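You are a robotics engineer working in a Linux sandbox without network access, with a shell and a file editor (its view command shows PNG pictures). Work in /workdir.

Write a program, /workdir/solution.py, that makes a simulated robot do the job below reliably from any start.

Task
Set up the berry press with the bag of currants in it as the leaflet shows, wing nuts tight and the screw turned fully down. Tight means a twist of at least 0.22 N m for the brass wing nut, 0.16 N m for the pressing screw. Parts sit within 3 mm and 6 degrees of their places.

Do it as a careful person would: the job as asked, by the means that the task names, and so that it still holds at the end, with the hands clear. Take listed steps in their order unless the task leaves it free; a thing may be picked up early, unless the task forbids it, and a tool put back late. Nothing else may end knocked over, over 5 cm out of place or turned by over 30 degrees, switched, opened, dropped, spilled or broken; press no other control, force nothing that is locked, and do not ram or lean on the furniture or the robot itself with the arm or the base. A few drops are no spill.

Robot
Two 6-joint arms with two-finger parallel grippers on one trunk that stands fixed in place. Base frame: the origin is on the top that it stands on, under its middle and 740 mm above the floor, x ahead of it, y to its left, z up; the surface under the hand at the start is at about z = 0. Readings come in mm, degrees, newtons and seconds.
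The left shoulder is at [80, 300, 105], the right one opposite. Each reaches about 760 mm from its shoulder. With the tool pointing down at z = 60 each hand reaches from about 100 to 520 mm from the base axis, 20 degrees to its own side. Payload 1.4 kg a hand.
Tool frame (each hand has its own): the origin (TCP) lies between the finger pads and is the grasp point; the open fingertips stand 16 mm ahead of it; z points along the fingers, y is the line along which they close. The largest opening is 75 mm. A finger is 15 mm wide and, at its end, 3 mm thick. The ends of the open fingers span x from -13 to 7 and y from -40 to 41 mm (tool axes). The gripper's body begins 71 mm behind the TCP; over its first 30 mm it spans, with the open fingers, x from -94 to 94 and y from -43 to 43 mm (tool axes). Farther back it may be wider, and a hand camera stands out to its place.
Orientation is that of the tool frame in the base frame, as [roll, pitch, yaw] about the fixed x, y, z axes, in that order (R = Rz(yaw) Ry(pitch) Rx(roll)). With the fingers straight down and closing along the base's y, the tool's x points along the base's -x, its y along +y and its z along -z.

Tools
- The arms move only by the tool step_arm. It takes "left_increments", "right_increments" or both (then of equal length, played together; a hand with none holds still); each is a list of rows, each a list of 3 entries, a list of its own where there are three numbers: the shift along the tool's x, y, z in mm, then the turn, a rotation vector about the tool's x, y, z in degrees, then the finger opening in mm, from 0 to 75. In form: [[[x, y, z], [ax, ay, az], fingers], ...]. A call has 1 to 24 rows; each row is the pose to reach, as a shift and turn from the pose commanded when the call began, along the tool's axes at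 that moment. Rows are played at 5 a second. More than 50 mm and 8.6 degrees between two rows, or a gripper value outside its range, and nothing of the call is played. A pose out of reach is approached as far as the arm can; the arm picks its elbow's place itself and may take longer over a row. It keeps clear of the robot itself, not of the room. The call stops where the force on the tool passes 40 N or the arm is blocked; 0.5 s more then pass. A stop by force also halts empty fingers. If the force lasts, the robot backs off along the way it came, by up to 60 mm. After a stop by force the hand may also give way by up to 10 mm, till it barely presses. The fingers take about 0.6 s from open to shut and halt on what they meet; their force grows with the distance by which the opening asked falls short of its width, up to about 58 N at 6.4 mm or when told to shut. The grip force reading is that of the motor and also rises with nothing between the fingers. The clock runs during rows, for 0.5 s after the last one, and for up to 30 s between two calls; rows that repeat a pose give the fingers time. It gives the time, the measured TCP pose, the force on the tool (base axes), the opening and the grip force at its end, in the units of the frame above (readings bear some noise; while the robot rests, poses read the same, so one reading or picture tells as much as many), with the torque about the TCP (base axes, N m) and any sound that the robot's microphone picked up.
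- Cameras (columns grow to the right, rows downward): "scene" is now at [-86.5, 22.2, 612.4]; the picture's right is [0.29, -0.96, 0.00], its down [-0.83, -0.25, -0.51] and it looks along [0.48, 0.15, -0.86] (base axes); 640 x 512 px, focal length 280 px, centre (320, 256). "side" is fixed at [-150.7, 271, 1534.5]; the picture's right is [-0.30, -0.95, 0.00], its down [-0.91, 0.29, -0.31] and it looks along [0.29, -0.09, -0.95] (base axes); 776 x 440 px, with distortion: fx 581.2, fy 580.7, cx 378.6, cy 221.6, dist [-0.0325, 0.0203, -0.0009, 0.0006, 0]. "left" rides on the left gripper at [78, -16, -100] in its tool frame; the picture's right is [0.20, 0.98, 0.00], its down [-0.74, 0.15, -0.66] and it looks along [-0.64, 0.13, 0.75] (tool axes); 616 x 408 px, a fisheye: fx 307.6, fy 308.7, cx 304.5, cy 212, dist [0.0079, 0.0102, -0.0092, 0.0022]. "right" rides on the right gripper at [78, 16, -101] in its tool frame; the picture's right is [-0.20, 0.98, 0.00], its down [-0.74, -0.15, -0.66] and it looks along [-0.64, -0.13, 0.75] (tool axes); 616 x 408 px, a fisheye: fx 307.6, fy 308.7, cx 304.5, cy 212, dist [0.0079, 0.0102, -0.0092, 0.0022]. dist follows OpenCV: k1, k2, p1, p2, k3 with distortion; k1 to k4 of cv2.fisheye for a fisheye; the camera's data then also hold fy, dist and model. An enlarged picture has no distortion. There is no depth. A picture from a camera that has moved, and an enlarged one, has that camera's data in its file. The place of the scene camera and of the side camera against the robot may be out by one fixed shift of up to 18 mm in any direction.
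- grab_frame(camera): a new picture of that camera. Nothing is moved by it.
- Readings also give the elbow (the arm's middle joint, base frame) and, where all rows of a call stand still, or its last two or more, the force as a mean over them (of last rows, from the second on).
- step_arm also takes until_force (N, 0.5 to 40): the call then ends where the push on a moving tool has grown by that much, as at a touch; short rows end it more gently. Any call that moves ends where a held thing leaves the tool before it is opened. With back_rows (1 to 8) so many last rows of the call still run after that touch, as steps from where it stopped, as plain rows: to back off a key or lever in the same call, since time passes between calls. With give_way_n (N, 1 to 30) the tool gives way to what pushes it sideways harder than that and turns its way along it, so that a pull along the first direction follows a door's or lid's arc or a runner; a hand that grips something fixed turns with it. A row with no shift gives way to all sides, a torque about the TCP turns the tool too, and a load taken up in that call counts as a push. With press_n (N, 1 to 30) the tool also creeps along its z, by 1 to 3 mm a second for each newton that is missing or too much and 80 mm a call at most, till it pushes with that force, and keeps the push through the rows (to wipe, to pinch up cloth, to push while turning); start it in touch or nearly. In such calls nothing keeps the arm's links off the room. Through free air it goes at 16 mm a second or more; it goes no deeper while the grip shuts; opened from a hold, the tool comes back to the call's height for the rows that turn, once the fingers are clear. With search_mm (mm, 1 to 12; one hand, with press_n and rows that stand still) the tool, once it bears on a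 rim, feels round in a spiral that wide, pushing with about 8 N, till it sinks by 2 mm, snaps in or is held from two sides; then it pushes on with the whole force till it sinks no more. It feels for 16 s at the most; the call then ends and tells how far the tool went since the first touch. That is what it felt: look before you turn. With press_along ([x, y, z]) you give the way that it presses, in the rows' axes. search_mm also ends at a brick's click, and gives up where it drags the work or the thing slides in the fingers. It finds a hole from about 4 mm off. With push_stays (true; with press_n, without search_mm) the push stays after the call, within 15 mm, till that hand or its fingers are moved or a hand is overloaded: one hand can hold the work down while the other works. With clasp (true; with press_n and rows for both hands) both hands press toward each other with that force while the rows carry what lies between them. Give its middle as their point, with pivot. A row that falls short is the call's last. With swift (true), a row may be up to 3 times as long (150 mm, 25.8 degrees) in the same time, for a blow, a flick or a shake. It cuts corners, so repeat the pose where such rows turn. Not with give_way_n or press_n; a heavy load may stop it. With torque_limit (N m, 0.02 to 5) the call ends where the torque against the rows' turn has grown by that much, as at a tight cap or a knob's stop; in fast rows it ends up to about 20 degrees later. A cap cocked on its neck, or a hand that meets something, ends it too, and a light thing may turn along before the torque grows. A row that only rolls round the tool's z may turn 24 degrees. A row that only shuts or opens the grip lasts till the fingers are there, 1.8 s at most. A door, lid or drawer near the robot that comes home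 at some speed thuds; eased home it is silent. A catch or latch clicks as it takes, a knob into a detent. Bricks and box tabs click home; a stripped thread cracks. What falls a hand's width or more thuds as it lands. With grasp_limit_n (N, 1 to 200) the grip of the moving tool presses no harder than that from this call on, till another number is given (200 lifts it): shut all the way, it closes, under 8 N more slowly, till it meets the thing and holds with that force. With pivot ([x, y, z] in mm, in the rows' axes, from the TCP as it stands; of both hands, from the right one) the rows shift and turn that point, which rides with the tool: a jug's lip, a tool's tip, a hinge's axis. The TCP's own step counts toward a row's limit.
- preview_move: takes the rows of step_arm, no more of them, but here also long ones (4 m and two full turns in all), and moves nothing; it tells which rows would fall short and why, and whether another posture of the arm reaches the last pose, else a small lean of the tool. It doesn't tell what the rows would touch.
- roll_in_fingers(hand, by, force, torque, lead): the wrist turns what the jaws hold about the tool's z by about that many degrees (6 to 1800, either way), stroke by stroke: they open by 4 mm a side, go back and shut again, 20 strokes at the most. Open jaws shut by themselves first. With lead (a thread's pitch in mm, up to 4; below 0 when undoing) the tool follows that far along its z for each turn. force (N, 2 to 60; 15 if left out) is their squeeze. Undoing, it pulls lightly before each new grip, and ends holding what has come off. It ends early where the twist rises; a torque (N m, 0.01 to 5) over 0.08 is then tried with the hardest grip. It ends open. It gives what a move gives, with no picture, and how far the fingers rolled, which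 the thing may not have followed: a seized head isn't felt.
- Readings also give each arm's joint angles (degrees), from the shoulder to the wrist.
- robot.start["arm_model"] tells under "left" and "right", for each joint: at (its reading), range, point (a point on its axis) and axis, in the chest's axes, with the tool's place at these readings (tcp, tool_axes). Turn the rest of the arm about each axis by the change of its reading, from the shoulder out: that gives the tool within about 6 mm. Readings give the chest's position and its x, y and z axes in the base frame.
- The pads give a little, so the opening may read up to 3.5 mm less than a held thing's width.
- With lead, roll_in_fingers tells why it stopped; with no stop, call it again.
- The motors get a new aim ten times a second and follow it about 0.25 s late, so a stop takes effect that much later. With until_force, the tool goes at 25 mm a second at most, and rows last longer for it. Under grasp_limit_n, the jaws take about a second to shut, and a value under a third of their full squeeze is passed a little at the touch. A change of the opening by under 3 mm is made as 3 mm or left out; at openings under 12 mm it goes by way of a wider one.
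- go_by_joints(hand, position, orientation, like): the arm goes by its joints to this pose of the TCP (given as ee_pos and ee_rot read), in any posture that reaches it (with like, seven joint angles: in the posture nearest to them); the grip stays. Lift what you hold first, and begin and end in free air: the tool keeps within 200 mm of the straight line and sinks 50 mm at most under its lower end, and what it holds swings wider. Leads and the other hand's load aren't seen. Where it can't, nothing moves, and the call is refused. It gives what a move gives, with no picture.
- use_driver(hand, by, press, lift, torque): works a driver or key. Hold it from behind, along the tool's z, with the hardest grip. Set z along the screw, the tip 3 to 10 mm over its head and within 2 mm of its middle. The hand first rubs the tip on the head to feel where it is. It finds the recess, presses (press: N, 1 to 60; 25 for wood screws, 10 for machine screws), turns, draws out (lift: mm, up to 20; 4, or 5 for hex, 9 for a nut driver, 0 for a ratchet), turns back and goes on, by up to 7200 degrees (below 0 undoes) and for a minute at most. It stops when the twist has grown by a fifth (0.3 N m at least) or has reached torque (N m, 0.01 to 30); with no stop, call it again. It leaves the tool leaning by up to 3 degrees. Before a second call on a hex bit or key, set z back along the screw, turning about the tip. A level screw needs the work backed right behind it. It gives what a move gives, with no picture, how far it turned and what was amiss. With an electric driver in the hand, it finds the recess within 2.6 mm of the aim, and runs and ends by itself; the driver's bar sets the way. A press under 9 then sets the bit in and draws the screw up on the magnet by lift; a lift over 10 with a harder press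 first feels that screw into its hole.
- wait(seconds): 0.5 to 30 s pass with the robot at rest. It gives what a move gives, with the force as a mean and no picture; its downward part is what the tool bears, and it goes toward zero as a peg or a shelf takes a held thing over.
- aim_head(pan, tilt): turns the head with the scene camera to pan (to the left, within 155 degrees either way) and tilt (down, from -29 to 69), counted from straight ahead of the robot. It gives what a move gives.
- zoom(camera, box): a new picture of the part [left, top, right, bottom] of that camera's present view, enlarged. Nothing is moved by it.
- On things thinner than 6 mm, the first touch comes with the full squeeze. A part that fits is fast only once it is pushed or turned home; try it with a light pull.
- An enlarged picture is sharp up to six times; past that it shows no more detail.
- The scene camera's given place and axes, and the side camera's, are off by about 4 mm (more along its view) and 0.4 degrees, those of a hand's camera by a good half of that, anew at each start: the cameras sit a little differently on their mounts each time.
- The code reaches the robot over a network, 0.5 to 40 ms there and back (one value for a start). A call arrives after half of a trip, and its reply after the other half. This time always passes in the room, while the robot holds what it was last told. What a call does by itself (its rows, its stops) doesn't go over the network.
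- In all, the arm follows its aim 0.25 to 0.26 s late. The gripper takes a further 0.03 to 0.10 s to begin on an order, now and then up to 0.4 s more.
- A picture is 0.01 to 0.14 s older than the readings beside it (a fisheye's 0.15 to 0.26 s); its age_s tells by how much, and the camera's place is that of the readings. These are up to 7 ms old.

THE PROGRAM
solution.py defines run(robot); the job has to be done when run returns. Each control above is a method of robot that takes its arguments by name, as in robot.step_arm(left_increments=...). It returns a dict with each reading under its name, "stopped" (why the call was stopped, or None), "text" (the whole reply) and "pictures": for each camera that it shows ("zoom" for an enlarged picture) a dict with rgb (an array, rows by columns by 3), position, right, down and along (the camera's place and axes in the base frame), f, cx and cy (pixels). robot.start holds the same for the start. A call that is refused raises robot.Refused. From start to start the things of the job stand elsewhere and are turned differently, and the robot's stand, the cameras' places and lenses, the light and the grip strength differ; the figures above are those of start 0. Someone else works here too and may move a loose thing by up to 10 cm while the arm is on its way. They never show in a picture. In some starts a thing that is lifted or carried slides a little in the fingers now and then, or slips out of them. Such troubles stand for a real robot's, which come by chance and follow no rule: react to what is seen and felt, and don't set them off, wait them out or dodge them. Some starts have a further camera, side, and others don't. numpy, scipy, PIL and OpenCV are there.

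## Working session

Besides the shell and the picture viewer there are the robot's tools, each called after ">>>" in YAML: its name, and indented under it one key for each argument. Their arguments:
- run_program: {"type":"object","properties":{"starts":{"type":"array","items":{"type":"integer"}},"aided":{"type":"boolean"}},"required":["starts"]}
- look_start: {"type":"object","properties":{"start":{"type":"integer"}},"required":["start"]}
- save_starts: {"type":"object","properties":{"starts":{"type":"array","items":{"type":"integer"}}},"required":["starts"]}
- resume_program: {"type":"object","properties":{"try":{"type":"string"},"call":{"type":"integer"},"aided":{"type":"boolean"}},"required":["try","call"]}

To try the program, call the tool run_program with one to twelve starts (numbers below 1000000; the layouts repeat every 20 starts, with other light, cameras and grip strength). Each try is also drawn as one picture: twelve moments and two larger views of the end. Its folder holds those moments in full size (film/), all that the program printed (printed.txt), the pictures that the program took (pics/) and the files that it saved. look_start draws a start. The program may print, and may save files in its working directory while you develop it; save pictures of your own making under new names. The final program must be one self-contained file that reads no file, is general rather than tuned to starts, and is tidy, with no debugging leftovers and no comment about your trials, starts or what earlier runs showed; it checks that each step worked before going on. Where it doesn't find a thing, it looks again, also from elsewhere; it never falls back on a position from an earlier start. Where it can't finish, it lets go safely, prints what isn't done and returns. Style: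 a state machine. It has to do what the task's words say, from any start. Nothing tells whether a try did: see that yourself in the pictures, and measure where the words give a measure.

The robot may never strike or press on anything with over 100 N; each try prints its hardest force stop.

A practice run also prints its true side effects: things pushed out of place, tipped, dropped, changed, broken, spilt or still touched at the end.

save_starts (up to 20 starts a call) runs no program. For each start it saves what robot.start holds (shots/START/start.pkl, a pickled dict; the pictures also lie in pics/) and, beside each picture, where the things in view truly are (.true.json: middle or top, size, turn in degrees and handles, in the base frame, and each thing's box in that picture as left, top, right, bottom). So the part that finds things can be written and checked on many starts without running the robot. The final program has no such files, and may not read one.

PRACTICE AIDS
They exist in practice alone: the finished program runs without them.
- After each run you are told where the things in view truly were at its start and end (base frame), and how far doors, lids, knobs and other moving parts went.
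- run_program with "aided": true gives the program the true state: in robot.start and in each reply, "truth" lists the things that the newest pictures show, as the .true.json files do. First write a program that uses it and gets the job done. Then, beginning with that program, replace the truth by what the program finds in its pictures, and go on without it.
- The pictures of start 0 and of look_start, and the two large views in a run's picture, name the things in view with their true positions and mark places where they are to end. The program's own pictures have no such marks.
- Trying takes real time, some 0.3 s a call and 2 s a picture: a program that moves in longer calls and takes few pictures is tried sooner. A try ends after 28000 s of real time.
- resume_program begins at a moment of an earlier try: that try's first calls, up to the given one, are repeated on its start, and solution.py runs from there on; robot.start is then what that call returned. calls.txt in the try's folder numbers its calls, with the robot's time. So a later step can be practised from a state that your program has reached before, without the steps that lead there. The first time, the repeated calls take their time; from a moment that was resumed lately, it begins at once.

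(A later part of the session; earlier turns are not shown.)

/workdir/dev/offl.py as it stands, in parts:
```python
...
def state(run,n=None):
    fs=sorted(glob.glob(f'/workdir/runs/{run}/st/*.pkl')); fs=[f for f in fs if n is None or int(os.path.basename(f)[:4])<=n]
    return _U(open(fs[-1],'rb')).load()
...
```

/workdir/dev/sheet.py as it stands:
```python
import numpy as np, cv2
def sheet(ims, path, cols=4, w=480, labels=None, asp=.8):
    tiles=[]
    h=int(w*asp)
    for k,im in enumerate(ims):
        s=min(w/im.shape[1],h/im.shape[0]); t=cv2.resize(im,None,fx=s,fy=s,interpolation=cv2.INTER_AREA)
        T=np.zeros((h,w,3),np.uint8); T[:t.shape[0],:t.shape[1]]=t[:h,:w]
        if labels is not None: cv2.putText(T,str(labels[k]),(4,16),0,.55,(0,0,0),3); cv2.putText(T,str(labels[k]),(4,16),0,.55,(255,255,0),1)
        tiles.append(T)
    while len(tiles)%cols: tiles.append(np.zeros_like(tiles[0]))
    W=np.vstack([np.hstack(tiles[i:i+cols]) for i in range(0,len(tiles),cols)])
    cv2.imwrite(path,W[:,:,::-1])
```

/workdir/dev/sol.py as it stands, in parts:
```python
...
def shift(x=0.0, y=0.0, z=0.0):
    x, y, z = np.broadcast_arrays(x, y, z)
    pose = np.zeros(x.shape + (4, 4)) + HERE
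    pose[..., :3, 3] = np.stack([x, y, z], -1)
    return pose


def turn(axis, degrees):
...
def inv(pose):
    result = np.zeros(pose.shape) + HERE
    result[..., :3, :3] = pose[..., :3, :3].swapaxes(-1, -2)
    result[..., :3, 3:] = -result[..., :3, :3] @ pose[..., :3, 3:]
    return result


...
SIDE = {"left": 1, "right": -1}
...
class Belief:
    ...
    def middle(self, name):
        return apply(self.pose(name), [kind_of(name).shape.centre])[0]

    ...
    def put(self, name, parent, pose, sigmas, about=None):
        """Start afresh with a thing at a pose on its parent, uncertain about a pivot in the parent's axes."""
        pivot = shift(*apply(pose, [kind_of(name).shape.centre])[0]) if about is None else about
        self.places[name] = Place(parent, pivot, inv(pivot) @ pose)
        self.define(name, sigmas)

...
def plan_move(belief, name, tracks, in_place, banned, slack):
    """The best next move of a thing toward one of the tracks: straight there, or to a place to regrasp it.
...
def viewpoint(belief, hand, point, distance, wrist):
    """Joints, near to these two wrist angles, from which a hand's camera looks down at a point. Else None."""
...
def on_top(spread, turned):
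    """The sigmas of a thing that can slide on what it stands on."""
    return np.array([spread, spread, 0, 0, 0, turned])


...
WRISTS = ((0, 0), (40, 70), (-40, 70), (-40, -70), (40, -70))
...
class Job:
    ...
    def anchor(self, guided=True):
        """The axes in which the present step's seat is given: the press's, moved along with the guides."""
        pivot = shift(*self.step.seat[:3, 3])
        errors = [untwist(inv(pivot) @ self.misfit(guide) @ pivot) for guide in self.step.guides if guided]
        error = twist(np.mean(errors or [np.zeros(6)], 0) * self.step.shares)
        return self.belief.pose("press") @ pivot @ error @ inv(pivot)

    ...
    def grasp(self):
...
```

```bash
cd /workdir/dev; cat src/e_planner.py
```

```text
# ---------------------------------------------------------------------------------- planning

WIDE_OPEN = 75
TRAVEL_CLEARANCE = 12
TALLEST_PART = 92
LEANS = (-24, -12, 0, 8, 16, 24, 32, 40, 48, 56)
STEEP_LEANS = (-56, -44, -32, -16, 0, 16, 32, 44, 56)


class Trouble(Exception):
    """Something did not go as it should."""


def park_joints(hand):
    return np.array([125 * SIDE[hand], 20, 75, 45, 0, 0.0])


@dataclass(frozen=True, eq=False)
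class Grasp:
    """A way to hold a thing. The frame lies in the thing where the pads meet it, with y the closing line.

    In a rough grasp the thing may turn as the fingers shut: it only serves to move it into the open.
    """
    frame: np.ndarray
    lean: float
    width: float
    opening: float
    cost: float = 0
    round: bool = False
    rise: float = 1
    rough: bool = False

    @cached_property
    def tool(self):
        """The tool's pose in the thing's axes. However it leans, the fingertips end in the frame's xy plane."""
        angle = np.radians(self.lean)
        lowest = 2.5 * np.cos(angle) + (10 * np.sin(angle) if angle > 0 else -7 * np.sin(angle))
        return self.frame @ shift(z=lowest) @ turn(Y, -self.lean) @ DOWN @ shift(1, 0, 2.5 - FINGERTIP)


ACROSS, BOTH_WAYS = turn(Z, 90), turn(Z, [90, -90])
BESIDE = ACROSS @ turn(Y, -90) @ shift(z=-4)


def family(frame, width, spare, cost=0, leans=LEANS, **more):
    """The grasps at one spot, with the fingers opened so much wider on each side before they shut."""
    opening = min(width + 2 * spare, WIDE_OPEN)
    return [Grasp(frame, lean, width, opening, cost + (lean / 32) ** 2, **more) for lean in leans]


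def grid_grasps():
    yield from family(shift(z=4) @ ACROSS, 10.6, 7)
    for way in BOTH_WAYS:
        yield from family(shift(23, 0, 7) @ way, 56.7, 7, 0.6)
        yield from family(shift(37.5, 0, 7) @ way, 27.7, 7, 0.8)


def half_grasps():
    """By a stave at its top and, for a half that has fallen over, at its foot, by the last stave's edge or by a lug."""
    for stave, way in itertools.product(np.arange(-3.5, 4), BOTH_WAYS):
        wall, last = turn(Z, STAVE * stave) @ shift(56.2), abs(stave) > 3
        top, cost = shift(z=81 if last else 79.5) @ wall @ way, 0.15 * stave ** 2 + 2 * last
        yield from family(top, 6.4, 8, cost)
        if abs(stave) > 2:
            yield from family(top, 6.4, 8, cost + 3, (-56, -44, 66))
            yield from family(shift(z=10.5) @ turn(X, 180) @ wall @ way, 6.4, 8, 1, (*STEEP_LEANS, 66))
        if last:
            below_lugs = shift(z=16 + 5 * np.sign(stave)) @ wall @ turn(X, -90 * np.sign(stave))
            yield from family(below_lugs @ way, 6.4, 8, 2, (0, -16), rise=0)
    lugs = shift(0, LUG_SPACING * np.array([-1, -1, 1]), [28.4, 64.4, 38.6])
    for lug, way, angle in itertools.product(lugs, turn(X, [90, -90]), range(0, 360, 24)):
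        yield from family(lug @ way @ turn(Y, angle) @ shift(z=-5), 9.1, 7, 4, (0,), rise=0)


def pin_grasps():
    yield from family(shift(z=70), 14.8, 7, round=True)
    for way, (height, width, cost) in itertools.product(turn(Z, [0, 180]), ((74, 14.8, 1), (35, 7, 3))):
        yield from family(shift(z=height) @ BESIDE @ way, width, 7, cost, STEEP_LEANS, round=True, rise=0)


def bag_grasps():
    yield from family(shift(z=58), 17, 10, round=True)
    yield from family(shift(z=66) @ BESIDE, 17, 10, 3, (0, -16, -32), round=True, rise=0)


def disc_grasps():
    yield from family(shift(z=11), 37, 8, round=True)


def yoke_grasps():
    for skew in (-28, -14, 0, 14, 28):
        yield from family(shift(z=3) @ turn(Z, 90 + skew), 33.8, 9, (skew / 28) ** 2, round=True)


def nut_grasps():
    """By the hub, across the wings of a nut that lies on its side, roughly, and across the wings of an upright one."""
    nut = KINDS["nut"]
    for skew in (-24, 0, 24):
        yield from family(shift(z=2) @ turn(Z, skew), 21, 9, (skew / 24) ** 2, round=True)
    for roll, way in itertools.product(NUT_ROLLS, BOTH_WAYS):
        on_side = shift(z=11.5) @ turn(Z, -roll) @ turn(X, -90) @ shift(z=-9.5) @ way
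        yield from family(on_side, 42 * np.cos(np.radians(roll)), 7, 2, STEEP_LEANS, round=True, rise=0)
    for rest, way in itertools.product(turn(X, [90, 130]), turn(Z, [*range(-60, 61, 30), *range(120, 241, 30)])):
        frame = inv(nut.lying(rest)) @ way @ shift(z=2.5)
        points = apply(inv(frame), nut.shape.cloud(2))
        span = points[abs(points[:, 0]) < 11, 1]
        yield from family(frame @ shift(y=(span.min() + span.max()) / 2), np.ptp(span), 6, 6, (-16, 8, 32), rough=True)
    yield from family(shift(z=6) @ ACROSS, 43, 7, 1.5)


def screw_grasps():
    """By the head, by the spindle, and by either arm of the bar."""
    yield from family(shift(z=71), 23.8, 8, round=True)
    spindle = shift(z=43) @ BESIDE @ turn(Z, 180)
    yield from family(spindle, 13.4, 8, 0.5, (40, 32, 24, 16, 0, -12), round=True, rise=0)
    for along, way in itertools.product((28, -28), turn(Z, [0, 180])):
        yield from family(shift(along, -5, BAR_HEIGHT) @ turn(X, -90) @ way, 11.8, 8, 2, (0, 16, 32), round=True)


GRASPS = {"grid": grid_grasps, "half": half_grasps, "pin": pin_grasps, "bag": bag_grasps, "disc": disc_grasps,
          "yoke": yoke_grasps, "nut": nut_grasps, "screw": screw_grasps}


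@cache
def grasps_of(kind):
    """The grasps of a kind of thing in which the open fingers are clear of it, but for those that its symmetry adds."""
    surface = cKDTree(KINDS[kind].shape.cloud(2))

    def clear(grasp):
        balls = arm_balls("left", round(grasp.opening))[6]
        return (surface.query(apply(grasp.tool, balls[:, :3]))[0] > balls[:, 3] + 1).all()

    return list(filter(clear, GRASPS[kind]()))


def symmetries(kind):
    return turn(Z, np.arange(0, 360, kind.period or 15))


class Room:
    """What one arm has to keep clear of: the things, the mast, the table, itself and the other arm, parked."""
    FAR = 25

    def __init__(self, belief, hand, without=(), above_all=False):
        self.belief, self.hand = belief, hand
        self.floor = TALLEST_PART if belief.missing and above_all else -2
        clouds = [MAST.cloud(8), TRUNK.cloud(8)]
        for name in belief.places:
            if name not in without and belief.places[name].parent not in SIDE:
                shape = kind_of(name).shape
                clouds.append(apply(belief.pose(name), shape.cloud(3 if shape.radius < 170 else 8)))
        other = other_hand(hand)
        centres, radii = balls_at(other, WIDE_OPEN, belief.frames(other, park_joints(other)))
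        around = ball(1, HERE)[0][::4]
        clouds.append((centres[:, None] + radii[:, None, None] * around)[radii > 9].reshape(-1, 3))
        self.tree = cKDTree(np.vstack(clouds), balanced_tree=False, compact_nodes=False)

    def clearance(self, joints, gap, load=None):
        """The room that is left at each row of joints, beyond a margin that grows from fingertip to elbow."""
        frames = self.belief.frames(self.hand, joints)
        centres, radii = balls_at(self.hand, gap, frames)
        radii = radii + np.minimum(0.25 * radii, 6)
        if load is not None:
            centres = np.concatenate([centres, apply(frames[-1], load)], 1)
            radii = np.r_[radii, np.full(len(load), 3)]
        room = centres[..., 2] - radii - self.floor
        room[:, :10] = self.FAR
        for group in (radii < 8, (radii >= 8) & (radii < 30), radii >= 30):
            distance = self.tree.query(centres[:, group], distance_upper_bound=radii[group].max() + self.FAR)[0]
            room[:, group] = np.minimum(room[:, group], distance - radii[group])
        column, wrist = slice(0, 8), slice(18, None, 2)
        own = norm(centres[:, column, None] - centres[:, None, wrist]) - radii[column, None] - radii[wrist]
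        own[:, :3] -= 14
        return np.minimum(np.minimum(room[:, 3:].min(1, initial=self.FAR), own.min((1, 2))), self.FAR)

    def along(self, legs, count, gap, load):
        """The least clearance on each leg, a pair of postures, tested so many times."""
        joints = np.linspace(legs[:, 0], legs[:, 1], count + 1, axis=1)[:, 1:]
        return self.clearance(joints.reshape(-1, 6), gap, load).reshape(len(legs), -1).min(1)

    def escape(self, joints, gap, load):
        """Waypoints that lead up out of a tight place, and the clearance at the last."""
        random = np.random.default_rng(0)
        path, room = [joints], self.clearance(joints[None], gap, load)[0]
        while room < 1.5 * TRAVEL_CLEARANCE and len(path) < 9:
            tool = self.belief.frames(self.hand, path[-1])[-1]
            middle = shift(*(tool[:3, 3] if load is None else apply(tool, load).mean(0)))
            steps = random.normal(0, (8, 8, 5, 5, 5, 5), (90, 6)) * random.uniform(0, 1, (90, 1)) + (0, 0, 22, 0, 0, 0)
            ends = self.belief.joints_for(self.hand, middle @ twist(steps) @ inv(middle) @ tool)
            ends = ends[joint_room(ends) > min(joint_room(path[-1]), 4)]
            if not len(ends):
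                break
            rooms = self.clearance(ends, gap, load)
            best = np.argsort(-rooms - 0.4 * np.minimum(joint_room(ends), 20) + 0.15 * norm(ends - path[-1]))[:20]
            legs = np.stack([np.tile(path[-1], (len(best), 1)), ends[best]], 1)
            best = best[self.along(legs, 6, gap, load) > min(room - 0.7, 5)]
            if not len(best):
                break
            path.append(ends[best[0]])
            room = rooms[best[0]]
        return path, room

    def cross(self, start, end, gap, load, needed, count, spread):
        """Waypoints of a short way, low with a load, through a net of so many postures. Else None."""
        @cache
        def clear(a, b):
            return self.along(nodes[None, [a, b]], int(norm(nodes[a] - nodes[b]) / 1.2) + 1, gap, load)[0] >= needed

        random = np.random.default_rng(0)
        detours = random.normal((0, -18, 0, -8, 0, 0), (9, 12, 16, 18, 7, 9), (count, 6))
        detours *= random.uniform(0, spread, (count, 1))
        nodes = start + random.uniform(-0.2, 1.2, (count, 1)).clip(0, 1) * (end - start) + detours
        nodes = np.clip(nodes, LOWEST + (8, 50, 35, 4, 8, 3), HIGHEST - 3)
        nodes = np.vstack([start, end, nodes[self.clearance(nodes, gap, load) > needed + 3]])
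        tips = links(HERE, nodes)[-1][:, :3, 3]
        lengths = norm(nodes[:, None] - nodes) + 0.15 * norm(tips[:, None] - tips)
        near = lengths.argsort(1).argsort(1) < np.where(np.arange(len(nodes)) < 2, 40, 14)[:, None]
        near[0, 1] = True
        heights = (tips[:, None, 2] + tips[:, 2]).clip(0) * (load is not None)
        costs = (near | near.T) * (5 + lengths * (1 + heights / 400))
        for _ in range(200):
            onward, path = dijkstra(costs, indices=1, return_predecessors=True)[1], [0]
            while onward[path[-1]] >= 0:
                path.append(onward[path[-1]])
            blocked = [leg for leg in itertools.pairwise(path) if not clear(*leg)]
            if not blocked:
                break
            for a, b in blocked:
                costs[a, b] = costs[b, a] = 0
        if blocked or len(path) == 1:
            return None
        kept = [0]
        while kept[-1] != 1:
            kept.append(next(node for node in path[::-1] if clear(kept[-1], node)))
        return list(nodes[kept[1:]])

    def route(self, goal, gap, load=None):
        """A way from where the arm is to the goal, as waypoints that lead out, across and in. Else None."""
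        out, first = self.escape(self.belief.joints[self.hand], gap, load)
        back, last = self.escape(goal, gap, load)
        for count, spread, wanted in zip((0, 250, 1000, 1200), (0, 1.5, 3, 3), (TRAVEL_CLEARANCE,) * 3 + (5,)):
            if across := self.cross(out[-1], back[-1], gap, load, min(first - 1, last - 1, wanted), count, spread):
                return out[1:], across, back[-2::-1]
        return None


def joint_cost(joints):
    """How awkward a run of postures is; infinite where one is out of reach."""
    room = joint_room(joints).min(-1)
    backward = np.maximum(abs(joints[..., 0]) - 90, 0)
    strain = np.nan_to_num((backward / 15) ** 2 + (joints[..., 4] / 70) ** 2 + (joints[..., 5] / 140) ** 2).mean(-1)
    return np.where(room > 1, strain + np.maximum(1 - room / 13, 0) ** 2 * 3.5, np.inf)


def back_off(tool, distance, rise=1):
    """The tool drawn back along its fingers, and as much upward as the rise says."""
    way = np.multiply.outer(rise, (0, 0, 1)) - tool[..., :3, 2]
    return shift(*np.moveaxis(way / norm(way)[..., None] * distance, -1, 0)) @ tool


HOVER = 40
REGRASP, EASY, AWKWARD = 2.5, 5.5, 12
SIGHT = np.array([-0.57, 0, 0.82])


def stances(belief, hand, tracks, grasps, room=None, slack=0):
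    """The cost of holding a thing along each track, a run of its poses ending at rest, with each grasp."""
    costs = np.full((len(tracks), len(grasps)), np.inf)
    for column, grasp in enumerate(grasps):
        rests, balls = tracks[:, -1] @ grasp.tool, arm_balls(hand, round(grasp.opening))[6]
        rows = np.flatnonzero(rests[:, 2, 2] < -0.15)
        rows = rows[(rests[rows, 2, :3] @ balls[:, :3].T - balls[:, 3]).min(1) + rests[rows, 2, 3] > -2]
        if not len(rows):
            continue
        hovers = [back_off(rests[rows, None], distance, grasp.rise) for distance in (HOVER / 2, HOVER)]
        joints = belief.joints_for(hand, np.concatenate([tracks[rows] @ grasp.tool, *hovers], 1))
        strain = joint_cost(joints)
        best = np.argsort(strain)[:min(np.isfinite(strain).sum(), 10)]
        if room is None:
            costs[rows, column] = strain
        elif len(best):
            shut, opened = (room.clearance(part.reshape(-1, 6), gap).reshape(len(best), -1).min(1)
                            for part, gap in ((joints[best, :-3], grasp.width), (joints[best, -3:], grasp.opening)))
            clearance = np.minimum(shut, opened)
            crowding = np.where(clearance > 0, 3 / (1 + abs(clearance)), 3 - clearance)
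            costs[rows[best], column] = np.where(clearance > -slack, strain[best] + crowding, np.inf)
    return costs


@dataclass
class Move:
    """One carrying of a thing: the turn that names its pose for the grasp, and the pose in which it ends."""
    hand: str
    grasp: Grasp
    symmetry: np.ndarray
    seat: np.ndarray
    lift: float
    cost: float
    final: bool = True


def raised(poses, heights):
    """Tracks that come straight down on to each of the poses."""
    return shift(z=heights) @ poses[:, None]


def unfitness(name, grasp):
    """How ill a grasp serves to fit a part: the bag can hide the basket, and a nut has to be seen from above."""
    if grasp.rough:
        return np.inf
    if name.startswith("nut") and not grasp.rise:
        slant = np.degrees(np.arccos(-grasp.tool[2, :3] @ SIGHT))
        return (slant / 30) ** 2 if slant < 72 else np.inf
    return 3 * (name == "bag" and grasp.lean > 32)


def plan_move(belief, name, tracks, in_place, banned, slack):
    """The best next move of a thing toward one of the tracks: straight there, or to a place to regrasp it.

    With slack, the hand may come so much nearer to other things in picking it up.
    """
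    kind, grasps = kind_of(name), grasps_of(name.split()[0])
    lift = 0 if in_place else 45 if belief.places[name].parent == "holder" else 25
    own = np.array([grasp.cost for grasp in grasps])
    turns = symmetries(kind)
    rooms = {hand: Room(belief, hand, [name]) for hand in SIDE}
    if in_place:
        turns = inv(belief.pose(name)) @ shift(*belief.pose(name)[:3, 3] - tracks[0, -1, :3, 3]) @ tracks[:, -1]
        turns = symmetries(kind)[[abs(wrap(yaw_of(symmetries(kind)) - yaw)).argmin() for yaw in yaw_of(turns)]]
    starts = raised(belief.pose(name) @ turns, [lift, 0])
    picks = {hand: stances(belief, hand, starts, grasps, rooms[hand], slack) + own for hand in SIDE}
    for hand, grasp in banned:
        unlikeness = norm(untwist(inv(grasp.tool) @ [other.tool for other in grasps]))
        picks[hand] += (grasp in grasps) * 1.5 * np.exp(-(unlikeness / 25) ** 2)

    def best(hand, tracks, places):
        totals = picks[hand].min(0) + places.min(0)
        column = totals.argmin()
        row = picks[hand][:, column].argmin()
        return Move(hand, grasps[column], turns[row], tracks[row if in_place else places[:, column].argmin(), -1],
                    lift, totals[column])

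    unfit = np.array([unfitness(name, grasp) for grasp in grasps])
    places = {hand: stances(belief, hand, tracks, grasps, rooms[hand]) + unfit for hand in SIDE}
    choice = min((best(hand, tracks, places[hand]) for hand in SIDE), key=lambda move: move.cost)
    goals = {hand: places[hand].min(0) for hand in SIDE}
    for rest in () if in_place else kind.rests:
        righter = tilt_of(rest) < tilt_of(belief.pose(name)) - 15
        if choice.cost < (EASY if rest is kind.rests[0] else AWKWARD if righter else np.inf):
            break
        stops = raised((free_spots(belief, name, rest)[:, None] @ turns).reshape(-1, 4, 4), [25, 0])
        rough = {hand: stances(belief, hand, stops, grasps).reshape(-1, len(turns), len(grasps)).min(1)
                 for hand in SIDE}
        stops = stops.reshape(-1, len(turns), 2, 4, 4)
        first = np.min([rough[hand] + picks[hand].min(0) for hand in SIDE], (0, 2))
        second = np.min([rough[hand] + own + goals[hand] for hand in SIDE], (0, 2))
        for stop in stops[np.argsort(first + second)[:min(np.isfinite(first + second).sum(), 8)]]:
            there = {hand: stances(belief, hand, stop, grasps, rooms[hand]) for hand in SIDE}
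            move = min((best(hand, stop, there[hand]) for hand in SIDE), key=lambda move: move.cost)
            onward = min((there[hand].min(0) + own + goals[hand]).min() for hand in SIDE)
            move.cost, move.final = REGRASP + 0.5 * move.cost + onward, False
            choice = min(choice, move, key=lambda move: move.cost)
        for hand in SIDE:
            goals[hand] = np.minimum(goals[hand], (rough[hand] + second[:, None]).min(0, initial=np.inf) + REGRASP)
    return choice if np.isfinite(choice.cost) else None


def plan_rest(belief, name, hand, grasp, origin):
    """A move that sets the held thing down on the table: if need be just as it hangs, or back where it was taken."""
    hanging = Grasp(HERE, 16, 0, 0).tool @ inv(grasp.tool)
    for rest in (*kind_of(name).rests, shift(*-hanging[:3, 3]) @ hanging):
        spots = (free_spots(belief, name, rest)[:, None] @ symmetries(kind_of(name))).reshape(-1, 4, 4)
        costs = stances(belief, hand, raised(spots, [25, 0]), [grasp], Room(belief, hand))[:, 0]
        if np.isfinite(costs).any():
            return Move(hand, grasp, HERE, spots[costs.argmin()], 25, costs.min(), False)
    back = origin @ inv(grasp.tool)
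    return Move(hand, grasp, HERE, shift(z=max(-kind_of(name).bottom(back), 0)) @ back, 25, 0, False)


def free_spots(belief, name, rest):
    """Poses in which a thing could be set down, turned so, on a clear part of the table."""
    kind, press = kind_of(name), belief.pose("press")
    others = [apply(belief.pose(other), kind_of(other).shape.cloud(8)) for other in belief.places if other != name]
    spots = np.array(list(itertools.product(range(120, 500, 50), range(-550, 551, 50))))
    spots = spots[abs(spots[:, 1] - press[1, 3]) < 500]
    clear = cKDTree(np.vstack(others + [MAST.cloud(8)])[:, :2]).query(spots)[0] > kind.shape.radius + 22
    spots = spots[clear][np.argsort(norm(spots[clear] - (250, 0)))[:24]]
    yaws = turn(Z, np.arange(0, 360 if tilt_of(rest) else kind.period or 1, 30))
    return (shift(*spots.T)[:, None] @ yaws @ kind.lying(rest)).reshape(-1, 4, 4)


def plan_shove(belief, name, attempt):
    """A hand, and the poses of its tool, with which the shut fingers push a thing toward more room. Else None."""
    pose, spots = belief.pose(name), free_spots(belief, name, HERE)[:, :3, 3]
    loose = [part for part in PARTS if part in belief.places and belief.places[part].parent == "table"]
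    others, fixed = Surroundings(belief, name), Surroundings(belief, name, loose)
    points = apply(pose, kind_of(name).shape.cloud(4))
    middle, tracks, costs, random = points.mean(0), [], [], np.random.default_rng(attempt)
    for way, length in itertools.product(turn(Z, np.arange(0, 360, 15))[:, :3, :3], (45, 75, 110)):
        slid = shift(*np.outer(way[:, 0], np.linspace(15, length, 6))) @ pose
        if fixed.near(slid, 5).any():
            continue
        crowding = 60 * others.near(slid, 8).mean() + 8 * others.near(slid, 25).mean() + random.uniform(0, 2)
        crowding += sum(others.near(slid[-1], distance).any() for distance in (8, 25, 45))
        local = (points - middle) @ way
        along = local[abs(local[:, 1]) < 8, 0].min() - 18 + np.array([0, 0, 0, 0.5, 1]) * (length + 12)
        remoteness = norm((spots - middle - length * way[:, 0])[:, :2]).min(initial=300)
        for height in (points[:, 2].min() + 5, max(middle[2] - 5, 5)):
            tracks.append((*middle[:2], height) + np.outer(along, way[:, 0]) + np.outer((45, 22, 0, 0, 0), (0, 0, 1)))
            costs.append(remoteness / 25 + crowding + height / 60)
    if not tracks:
        return None
    leans = [Grasp(HERE, lean, 0, 0).tool for lean in (-20, 8, 30, 50)]
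    leans = (turn(Z, np.arange(0, 360, 30))[:, None] @ leans).reshape(-1, 1, 4, 4)
    tools, options = (shift(*np.moveaxis(tracks, -1, 0))[:, None] @ leans).reshape(-1, 5, 4, 4), []
    for hand in SIDE:
        joints = belief.joints_for(hand, tools)
        totals = joint_cost(joints) + np.repeat(costs, len(leans))
        whole, firm = Room(belief, hand), Room(belief, hand, loose)
        for rows in np.array_split(np.argsort(totals)[:np.isfinite(totals).sum()], 24):
            for room, leg, count in ((whole, [2, 2], 1), (whole, [2, 0], 3), (firm, [2, 3], 6), (firm, [3, 4], 4)):
                rows = rows[room.along(joints[rows][:, leg], count, 0, None) > 1] if len(rows) else rows
            if len(rows):
                options.append((totals[rows[0]], hand, tools[rows[0]]))
                break
    return min(options, key=lambda option: option[0])[1:] if options else None


def viewpoint(belief, hand, point, distance, wrist):
    """Joints, near to these two wrist angles, from which a hand's camera looks down at a point. Else None."""
    bearing, lean, roll, far = np.array(list(itertools.product(
        range(0, 360, 15), range(0, 71, 10), range(-120, 121, 20), (distance, 1.25 * distance)))).T
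    aims = camera_mount(hand) + np.outer(far, (-0.41, 0, 0.91))
    tools = shift(*point) @ turn(Z, bearing) @ turn(Y, -lean) @ DOWN @ turn(Z, roll) @ shift(*-aims.T)
    slant = np.degrees(np.arccos((apply(tools, [camera_mount(hand)])[:, 0, 2] - point[2]) / far))
    joints = belief.joints_for(hand, tools)
    costs = norm(joints[:, 4:] - wrist) + 0.2 * norm(joints - belief.joints[hand]) + slant + far / 2
    fit = (joint_room(joints) > 6) & (slant < 45)
    joints = joints[fit][np.argsort(costs[fit])[:400]]
    if not len(joints):
        return None
    return next(iter(joints[Room(belief, hand, above_all=True).clearance(joints, WIDE_OPEN) >= Room.FAR]), None)


NUT_OPENING, ENTRY_HEIGHT = 54, 32
STIR_RADIUS, BAR_LEAD = 40, 20
MOST_STROKES, MOST_STIRS = 45, 70


@dataclass
class Turning:
    """How a hand goes round a thread: its tool's pose at bearing zero, and the torques met while it ran freely.

    With a radius the tool keeps its orientation and circles; without, it swings from the first bearing to the last.
    It comes and goes best near the bearing of entry.
    """
    hand: str
    tool: np.ndarray
    radius: float = 0
    first: float = 0
    last: float = 0
    entry: float = 0
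    drags: list = field(default_factory=list)

    @property
    def drag(self):
        return np.clip(np.median(self.drags or [0.1]), 0.03, 0.2)

    def tools(self, centre, bearings):
        if self.radius:
            return centre @ turn(Z, bearings) @ shift(self.radius) @ turn(Z, -bearings) @ self.tool
        return centre @ turn(Z, bearings) @ self.tool

    def bearing(self, part, tool):
        frame = tool @ inv(self.tool)
        if self.radius:
            return np.degrees(np.arctan2(*(frame[:2, 3] - part[:2, 3])[::-1]))
        return self.last + wrap(yaw_of(frame) - self.last)


def heading(hand, pose):
    return np.degrees(np.arctan2(*(pose[:2, 3] - shoulder(hand)[:2, 3])[::-1]))


def plan_strokes(belief, name, travel):
    """The hand and lean that swing farthest round a nut, all the way down."""
    centres = shift(*belief.pose(name)[:3, 3]) @ shift(z=[0, -travel])[:, None]
    options = []
    for hand in SIDE:
        room = Room(belief, hand, [name])
        bearings = heading(hand, centres[0, 0]) + np.arange(80, -81, -4)
        for lean in (24, 32, 40):
            turning = Turning(hand, Grasp(shift(z=4.5), lean, 0, 0).tool)
            joints = belief.joints_for(hand, turning.tools(centres, bearings))
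            free = (joint_room(joints) > 2.5).all(0)
            if free.any():
                free[free] = (room.clearance(joints[:, free].reshape(-1, 6), NUT_OPENING).reshape(2, -1) > 0).all(0)
            for start, end in np.flatnonzero(np.diff(np.r_[0, free, 0])).reshape(-1, 2):
                options.append((min(4 * (end - start), 124) - lean / 2, start, end, bearings, turning))
    score, start, end, bearings, turning = max(options, key=lambda option: option[0], default=[0] * 5)
    if score < 60:
        raise Trouble("no hand can swing round the nut")
    turning.first, turning.last = bearings[start], bearings[end - 1]
    above = belief.joints_for(turning.hand, turning.tools(centres[0] @ shift(z=ENTRY_HEIGHT), bearings[start:end]))
    turning.entry = bearings[start + joint_room(above).argmax()]
    return turning


def plan_stirring(belief, name, travel):
    """The hand and orientation with which the fingertips best go round with the screw's bar, all the way down."""
    centres = shift(*belief.pose(name)[:3, 3]) @ shift(z=[ENTRY_HEIGHT, -travel])[:, None]
    options = []
    for hand in SIDE:
        room = Room(belief, hand, [name])
        for aside, lean in itertools.product((0, -25, 25), (32, 40, 48)):
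            forward = heading(hand, centres[0, 0]) + aside
            tool = turn(Z, forward) @ shift(5, 0, BAR_HEIGHT - 14) @ Grasp(HERE, lean, 0, 0).tool
            turning = Turning(hand, tool, STIR_RADIUS, entry=forward + 90)
            joints = belief.joints_for(hand, turning.tools(centres, np.arange(0, 360, 30))).reshape(-1, 6)
            cost = joint_cost(joints) + (lean / 40) ** 2 + norm(centres[0, 0, :2, 3] - shoulder(hand)[:2, 3]) / 300
            if np.isfinite(cost) and room.clearance(joints, 0).min() > 3:
                options.append((cost, turning))
    if not options:
        raise Trouble("no hand can go round with the screw")
    return min(options, key=lambda option: option[0])[1]
```

```bash
cd /workdir/dev; sed -n 300,412p src/i_job.py; cat t61.py; cat offl.py
```

```text
    def grasp(self):
        hand, grasp = self.hand, self.move.grasp
        self.rig.glide(hand, self.grasping(18), 40)
        if not self.look_at_pick(0.5):
            return self.hunt
        for _ in range(4):
            self.rig.glide(hand, self.grasping(), 30)
            self.look_at_pick()
            miss = norm(self.grasping()[:3, 3] - self.belief.pose(hand)[:3, 3])
            if miss < 1.5 or norm(self.rig.force(hand)) > HINDRANCE:
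                break
        if miss > STRAY:
            raise Trouble(f"the {hand} hand does not get to the {self.kind}")
        gap = self.rig.grip(hand, 0, 3, grasp_limit_n=kind_of(self.name).squeeze)
        if not (self.gripping() if grasp.rough else grasp.width - 4.5 < gap < grasp.width + 3.5):
            raise Trouble(f"the fingers shut to {gap:.0f} mm, not on the {self.kind}")
        self.belief.hand_on(self.name, hand, inv(grasp.tool), (1, 0, 1, 0, 1, grasp.round), (0.5, 0.3, 0.5, 1, 1, 1),
                            inv(grasp.tool) @ grasp.frame)
        self.origin = self.belief.pose(hand)
        if self.way is CORRECTION:
            self.look(SLIP)
            return self.fit
        self.rig.nudge(hand, (0, 0, self.move.lift), 50)
        self.look(SLIP)
        return self.carry

    # ---- putting down

    def gripping(self):
        return self.rig.gap[self.hand] > min(self.move.grasp.width - 4, 5)

    def watch(self, picture, name):
        """Measure a part that has been put in its place. The basket is light, and a touch may swing it."""
        most = on_top(4, 4) if name.startswith(("half", "pin")) else on_top(1, 1)
        return self.eyes.follow(picture, name, on_top(0.3, 0.2), most)

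    def look(self, doubt):
        """Measure the held part in the fingers, and what it goes to."""
        if not self.gripping():
            raise Trouble(f"the {self.kind} has slipped out of the fingers")
        picture = self.rig.picture(self.hand)
        if self.move.final and norm(self.belief.relative(self.name, "press")[:2, 3]) < 130:
            self.eyes.measure(picture, "press")
            for guide in self.step.guides:
                self.watch(picture, self.done[guide])
        return self.eyes.follow(picture, self.name, doubt, 4 * SLIP)

    def placing(self, stop, deeper=0):
        return shift(z=-deeper) @ self.target(stop) @ self.belief.relative(self.hand, self.name)

    def miss(self, stop):
        """How far the foot of the part is from a stop: sideways, and its highest point upward."""
        kind = kind_of(self.name)
        foot = kind.shape.corners[kind.shape.corners[:, 2] < 1]
        misses = apply(self.belief.pose(self.name), foot) - apply(self.target(stop), foot)
        return norm(misses[:, :2]).max() if kind.period else norm(misses[:, :2].mean(0)), misses[:, 2].mean()

    def hindered(self):
        """Whether the held part has run into something, which pushes on the tool or prises the fingers apart."""
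        return norm(self.rig.force(self.hand)) > HINDRANCE or self.rig.gap[self.hand] > self.held_gap + 1.5

    def steer(self, stop):
        """Bring the held part to a stop, looking and correcting. Says if it got there."""
        for attempt in range(10):
            self.rig.glide(self.hand, self.placing(stop), 30, stop.hop)
            if not self.look(SLIP / 4):
                return False
            sideways, upward = self.miss(stop)
            if max(sideways, abs(upward) / 2) < stop.tolerance * (1 + 0.08 * attempt):
                return True
            if self.hindered() or attempt and sideways > 1.5 * STRAY:
                break
        return stop is self.way[-1] and sideways < STRAY and upward < 2.5

    def push(self, stop):
        """Lower the held part to a stop, along whatever guides it. Says if it got there."""
        for deeper in (0, 2.5, 5):
            if self.miss(stop)[1] > min(deeper, 2.5):
                aim = self.rig.readings_for(self.hand, self.placing(stop, stop.beyond + deeper))
                self.rig.line(self.hand, aim, stop.speed, until_force=stop.force)
                self.look(SLIP / 3)
        if self.miss(stop)[1] > 2.5 and self.troubles[self.title] % 2:
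            self.rig.feel(self.hand)
            self.look(SLIP)
        sideways, upward = self.miss(stop)
        return sideways < STRAY and upward <= 2.5

    def carry(self):
        self.rig.go(self.hand, self.belief.joints_for(self.hand, self.placing(self.way[0])))
        seen = self.look(SLIP)
        if not self.move.final:
            return self.set_down
        if not seen:
            raise Trouble(f"the {self.kind} is not to be seen in the fingers")
        return self.fit

    def lower(self):
        """Lower the held part on to the table, or as near to it as the hand gets."""
        height = kind_of(self.name).bottom(self.belief.pose(self.name))
        self.rig.nudge(self.hand, (0, 0, -height), 25, until_force=HINDRANCE)

    def set_down(self):
        self.lower()
        self.look(SLIP / 3)
        return self.release

    def fit(self):
        if self.way is not CORRECTION and self.lug_gap() > 2 * LUG_MISS:
            return self.set_aside
        self.held_gap, trail = self.rig.gap[self.hand], []
        for stop in self.way[1:]:
            trail.append(self.rig.read[self.hand])
from offl import *
j=state('050_start101',125); b=j.belief; h=j.hand; name=j.name
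g=j.move.grasp; frame=b.relative(h,j.name)@inv(g.tool)@g.frame; grasp=replace(g,frame=frame)
print(untwist(g.tool),untwist(grasp.tool),untwist(b.relative(h,name)))
hanging = Grasp(HERE, 16, 0, 0).tool @ inv(grasp.tool)
for rest in (*kind_of(name).rests, shift(*-hanging[:3, 3]) @ hanging):
    spots = (free_spots(b, name, rest)[:, None] @ symmetries(kind_of(name))).reshape(-1, 4, 4)
    c0=stances(b,h,raised(spots,[25,0]),[grasp])[:,0]
    c1=stances(b,h,raised(spots,[25,0]),[grasp],Room(b,h))[:,0]
    print(len(spots),np.isfinite(c0).sum(),np.isfinite(c1).sum(), np.unique(spots[:,:2,3].round(-1),axis=0)[:30].tolist() if rest is kind_of(name).rests[0] else '')
    for i in np.argsort(c0)[:4]:
        if np.isfinite(c0[i]):
            J=b.joints_for(h,spots[i]@grasp.tool); print('   ',spots[i][:3,3],c0[i].round(1),J.round(0),Room(b,h).clearance(J[None],6))
from sol import *
import sol,pickle,time,json,glob
from sheet import sheet
np.set_printoptions(precision=2,suppress=True,linewidth=170)
def truth(s):
    th={}
    for f in glob.glob(f'/workdir/shots/{s%20}/pics/*.true.json'):
        for t in json.load(open(f))['things']: th[(t['name'],tuple(t['centre']))]=t
    out={}
    for t in th.values():
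        n=t['name']; k=[k for k in('holder','grid','half','pin','bag','disc','yoke','nut','screw','leaflet','basin') if k in n][0]
        c=t['centre']; T=shift(c[0],c[1])@turn(Z,t['yaw'])
        if k in('grid','yoke'): T=T@turn(Z,90)
        if k=='half': T=T@turn(Z,180)@shift(-26.5)
        if k=='pin': T=T@shift(z=6)
        if k=='screw': T=T@KINDS['screw'].rests[0]@shift(z=-43) if t['tilt']>45 else T@shift(z=6)
        if k=='screw' and t['tilt']>45: T[2,3]=6.6
        if k=='leaflet': T=T@turn(Z,90)@shift(-96)
        if k in('half','pin','nut'): k+=' 2' if k+' 1' in out else ' 1'
        out[k]=T
    return out
class FakeRig:
    def __init__(s,b): s.belief=b; s.gap={h:75 for h in SIDE}
def mkpic(d):
    p=Picture.__new__(Picture); p.__dict__.update(d); p.camera='scene'; return p
def draw(eyes,pic,names=None,scale=1):
    b=eyes.belief; im=cv2.resize(pic.rgb,None,fx=scale,fy=scale,interpolation=cv2.INTER_CUBIC).copy()
    for n in names or b.places:
        T=inv(b.eye(pic))@b.pose(n); f=Fit(pic,kind_of(n).shape,T,np.zeros((6,6)),eyes.cover(pic,[n]))
        for u,v in ((f.trace(T)[1]+.5)*scale-.5).round().astype(int): im[v,u]=(0,255,255)
    return im
def load(s):
    L=pickle.load(open(f'/workdir/runs/006_start{s}/log.pkl','rb'))[:-1]
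    b=Belief(); b.joints=L[0][2]; return b,Eyes(FakeRig(b)),{t:mkpic(d) for t,d,_ in L}
STARTS=[0,1,2,3,4,6,7,8,10,13,15,17]
import os
class _U(pickle.Unpickler):
    def persistent_load(s,i): return None if i=='robot' else getattr(sol,i[2:])
def state(run,n=None):
    fs=sorted(glob.glob(f'/workdir/runs/{run}/st/*.pkl')); fs=[f for f in fs if n is None or int(os.path.basename(f)[:4])<=n]
    return _U(open(fs[-1],'rb')).load()
def picture(run,n):
    f=glob.glob(f'/workdir/runs/{run}/pics/{n:03d}_*.json')[0]; d=json.load(open(f)); d['rgb']=cv2.imread(f[:-4]+'png')[:,:,::-1].copy()
    c=f[:-5].split('_')[-1]; return Picture('scene' if c=='zoom' else c,d)
```

```bash
cd /workdir/dev; export OMP_NUM_THREADS=1; W=170 ./lg 052_start111 476 512; cat > t62.py <<'E'
from offl import *
j=state('052_start111',482); b=j.belief
print(j.name,{k:b.middle(k).round(0) for k in b.places}, b.missing)
b.put(j.name,'table',shift(57,-463),on_top(2,3))
print(b.missing)
for h in SIDE:
  for d in (190,250,330):
    print(h,d,[None if (v:=viewpoint(b,h,b.middle(j.name),d,w)) is None else v.round(0).tolist() for w in WRISTS])
step=j.step
seats=j.anchor()@step.seats
offsets = j.anchor() @ np.array([stop.offset for stop in step.way]) @ inv(j.anchor())
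for yaw in (0,45,90,135):
    b.put(j.name,'table',shift(57,-463)@turn(Z,yaw),on_top(2,3))
    m=plan_move(b,j.name,offsets@seats[:,None],False,[],0)
    print(yaw,m and (m.hand,m.grasp.lean,m.cost,m.final))
E
python3 t62.py
```

```text
[476 686] >l 3r -0.3 -0.5 -0.3 | 2.9 -0.4 7.6 g54 @ 292.4 96.2 186.6 F 1.7 -3.7 2.6 M 0.07 0.01 0.01 gap 54.3 0.1 
[476 686] == leave | left nut nut 1 wall 1022
[477 688] >l 5r -14.4 -1.1 -28.6 g54 @ 292.4 95.5 219.0 F -1.9 2.5 -4.2 M -0.02 -0.05 0.01 gap 54.3 0.2 
[478 688] see l press OK q0.73 v0.19 inn -1.0 -0.6 0.2 0.1 0.0 -0.2 | at 298.8 0.5 0.0
[478 688] see l nut 1 OK q0.71 v0.89 inn 0.8 -0.1 0.3 -0.5 -0.3 -0.9 | press 0.1 99.5 157.8 -0.4 -0.2 49.6
[478 688] == plan | right nut nut 1 wall 1024
[479 694] >l 24r 669.9 192.1 -311.9 | -85.9 -6.5 -130.2 g54 @ -127.6 729.8 185.7 F -0.1 1.7 1.8 M -0.06 -0.10 0.01 gap 54.3 0.1 
[480 695] >l 3r 0.8 89.5 3.9 | -7.0 -0.8 -8.3 g54 @ -211.8 695.1 182.6 F -1.0 1.1 2.0 M -0.03 -0.03 -0.03 gap 54.3 0.0 
[480 695] == approach | right nut nut 2 right lean 32 w21 cost 3.6 final True wall 1030
[481 700] >r 23r 401.6 130.4 -183.3 | -84.6 7.1 -114.4 g39 @ 130.8 -417.6 63.3 F 1.1 -0.8 1.0 M 0.03 -0.05 -0.03 gap 38.6 0.1 
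[482 700] see r nut 2 NO q0.05 v0.95 inn 0.3 1.4 7.9 -1.2 3.7 -2.0 | at 137.7 -425.8 0.0
[482 700] == hunt | right nut nut 2 wall 1036
[482 700] == search | right nut nut 2 wall 1036
[483 706] >r 24r 228.9 -166.1 -296.5 | 74.6 -3.0 103.2 g39 @ -150.3 -685.1 185.5 F 2.6 5.7 -3.1 M 0.01 -0.01 0.03 gap 38.6 0.1 
[484 707] >r 3r -18.7 -53.0 23.6 | 7.1 -2.7 13.1 g39 @ -212.3 -693.2 180.0 F 2.3 4.2 -2.0 M 0.03 -0.02 0.08 gap 38.6 0.0 
[487 708] see s holder OK q0.75 v1.00 inn -3.0 3.5 -0.8 0.3 -0.5 0.1 | at 280.9 -370.9 0.0
[487 708] see s holder OK q0.75 v1.00 inn 0.4 0.8 -0.9 0.4 -0.5 0.0 | at 280.9 -370.9 0.0
[487 708] discover s nut 2 137.7 -425.8 0.0 NO 0s
[488 714] >l 24r 588.6 -403.0 -524.0 | 69.1 38.7 56.5 g54 @ 568.7 281.2 200.6 F -7.1 -0.3 -2.8 M 0.01 -0.08 -0.07 gap 54.3 0.0 
[489 718] >l 18r 651.9 -96.5 -252.6 | 12.9 58.9 32.9 g54 @ 86.2 -234.3 226.2 F 0.5 -2.3 1.7 M -0.02 -0.05 0.01 gap 54.3 0.1 
[490 719] >l 1r 0.0 0.0 0.0 g75 @ 85.6 -235.0 227.3 F -1.4 5.6 -2.4 M 0.00 -0.04 -0.03 gap 75.0 0.0 
[491 719] see l holder OK q0.69 v1.00 inn 1.5 -6.4 3.0 -0.8 0.4 -0.3 | at 278.7 -372.4 0.0
[491 719] see l holder OK q0.70 v1.00 inn -1.5 -2.4 2.3 -0.6 0.5 -0.0 | at 278.8 -372.4 0.0
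[491 719] discover l nut 2 137.7 -425.8 0.0 NO 0s
[492 725] >l 24r -270.0 599.3 -598.8 | -26.6 -78.8 -46.2 g75 @ 499.3 552.8 213.4 F -2.6 -2.7 -2.0 M 0.00 -0.01 0.02 gap 75.0 0.1 
[493 729] >l 20r 50.6 604.5 -410.5 | -62.8 -19.2 -37.1 g75 @ -216.5 697.3 183.1 F -2.0 2.5 0.6 M 0.02 -0.02 -0.04 gap 75.0 0.1 
[494 729] see s holder OK q0.74 v1.00 inn -1.4 1.5 -0.0 0.2 -0.4 -0.1 | at 280.2 -371.2 -0.0
[494 729] see s holder OK q0.74 v1.00 inn 0.1 0.3 -0.2 0.2 -0.4 0.0 | at 280.2 -371.2 0.0
[494 729] see s screw OK q0.70 v0.33 inn -6.0 0.2 -0.5 -1.1 -0.3 1.1 | at 159.2 -89.0 6.7
[494 729] discover s nut 2 190.0 -300.0 0.0 NO 0s
[495 732] >r 10r 272.0 111.9 -219.5 | -22.0 29.0 -17.9 g39 @ 77.0 -474.6 174.4 F -0.2 -2.5 1.8 M -0.02 0.01 -0.06 gap 38.6 0.0 
[496 733] >r 1r 0.0 -0.0 0.0 g75 @ 77.8 -473.4 174.2 F -0.2 -0.6 2.6 M -0.01 0.02 -0.06 gap 74.8 0.1 
[497 733] sift 0.48 q0.73 t0 64 -464 11 | 0.48L q0.69 t0 64 -464 11 | 0.46L q0.65 t0 63 -460 21 | 0.41L q0.66 t180 63 -460 21
[497 733] discover r nut 2 100.0 -600.0 0.0 FOUND 61.5 -462.2 11.0 tilt 0 1s
[498 737] >r 10r -270.5 -247.5 8.4 | 21.7 -28.5 17.9 g75 @ -213.9 -693.2 175.5 F 1.5 2.0 0.8 M 0.03 -0.04 -0.02 gap 74.8 0.1 
[499 737] see s holder OK q0.77 v1.00 inn 0.1 -0.2 0.1 0.0 -0.4 -0.1 | at 279.9 -371.7 0.0
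[499 737] see s holder OK q0.77 v1.00 inn 0.0 -0.0 0.1 0.0 -0.4 -0.0 | at 279.9 -371.7 0.0
[499 737] discover s nut 2 190.0 -600.0 0.0 NO 0s
[500 740] >r 13r 282.2 317.4 -223.6 | -32.7 24.6 -51.5 g75 @ 250.8 -578.4 167.0 F 0.9 -1.5 -1.3 M -0.04 0.00 0.03 gap 74.8 0.0 
[501 740] discover r nut 2 330.0 -680.0 0.0 NO 0s
[502 743] >r 8r 88.2 162.8 -8.7 | -9.0 1.6 -48.5 g75 @ 361.8 -427.8 165.8 F 2.2 -1.7 1.5 M 0.05 -0.03 -0.02 gap 74.8 0.0 
[503 743] see r holder NO | at 279.9 -371.7 0.0
[503 743] tint holder 1.00
[503 743] see r holder NO | at 279.9 -371.7 0.0
[503 743] discover r nut 2 480.0 -450.0 0.0 NO 0s
[504 747] >r 18r 460.9 -410.1 -153.3 | 52.3 -16.2 96.9 g75 @ -214.6 -696.3 182.2 F 3.2 4.9 -2.9 M 0.01 0.03 0.07 gap 74.8 0.1 
[505 747] see s holder OK q0.80 v1.00 inn -0.1 -0.4 0.5 -0.0 -0.5 -0.1 | at 279.9 -371.6 0.0
[505 747] see s holder OK q0.80 v1.00 inn -0.1 -0.4 0.5 -0.0 -0.4 -0.1 | at 279.9 -371.6 0.0
[505 747] discover s nut 2 490.0 -300.0 0.0 NO 0s
[506 747] discover s nut 2 490.0 -600.0 0.0 NO 0s
[507 753] >r 23r 543.3 195.8 -436.7 | -66.2 11.7 -123.0 g75 @ 345.8 -236.6 160.8 F 0.8 -0.9 -1.3 M 0.03 -0.04 0.03 gap 74.8 0.1 
[508 753] discover r nut 2 450.0 -180.0 0.0 NO 0s
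[509 758] >r 22r 625.5 -298.9 -208.6 | 66.7 -11.4 123.4 g75 @ -219.9 -688.5 183.6 F 1.2 1.1 -0.4 M 0.00 -0.05 0.00 gap 74.8 0.0 
[512 760] see s screw OK q0.63 v1.00 inn -1.0 1.2 0.3 -0.9 -0.0 -0.5 | at 159.6 -88.2 6.7
[512 760] discover s nut 2 190.0 0.0 0.0 NO 0s
nut 2 {'foot left': array([ 60., 300.,  -0.]), 'foot right': array([  60., -300.,   -0.]), 'leaflet': array([613., -38., 132.]), 'basin': array([631., 475.,  43.]), 'press': array([285.,   0.,  89.]), 'holder': array([ 278., -374.,   20.]), 'pin 1': array([227.,   1.,  94.]), 'pin 2': array([371.,   2.,  94.]), 'half 1': array([299., -26.,  81.]), 'half 2': array([299.,  28.,  81.]), 'bag': array([299.,   2.,  80.]), 'disc': array([297.,  -1., 113.]), 'yoke': array([299.,   1., 153.]), 'grid': array([300.,  -0.,  37.]), 'screw': array([116., -94.,  10.]), 'nut 1': array([299., 100., 169.]), 'nut 2': array([ 138., -426.,   11.])} []
[]
left 190 [None, None, None, None, None]
left 250 [None, None, None, None, None]
left 330 [[-75.0, 33.0, 62.0, 41.0, -35.0, 87.0], [-75.0, 33.0, 62.0, 41.0, -35.0, 87.0], [-75.0, 33.0, 62.0, 41.0, -35.0, 87.0], [-75.0, 33.0, 62.0, 41.0, -35.0, 87.0], [-75.0, 33.0, 62.0, 41.0, -35.0, 87.0]]
right 190 [[-86.0, -7.0, 120.0, 76.0, -7.0, -19.0], [-85.0, -13.0, 124.0, 75.0, 8.0, 75.0], [-66.0, -9.0, 124.0, 77.0, -4.0, 80.0], [-91.0, -13.0, 124.0, 78.0, -8.0, -55.0], [-101.0, -21.0, 130.0, 74.0, -1.0, -45.0]]
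right 250 [None, None, None, None, None]
right 330 [None, None, None, None, None]
0 ('right', 24, np.float64(3.359555888027011), True)
45 ('right', 32, np.float64(2.4678219974037363), True)
90 ('right', 24, np.float64(4.808087717489759), True)
135 ('right', 32, np.float64(3.776014850666634), True)
```

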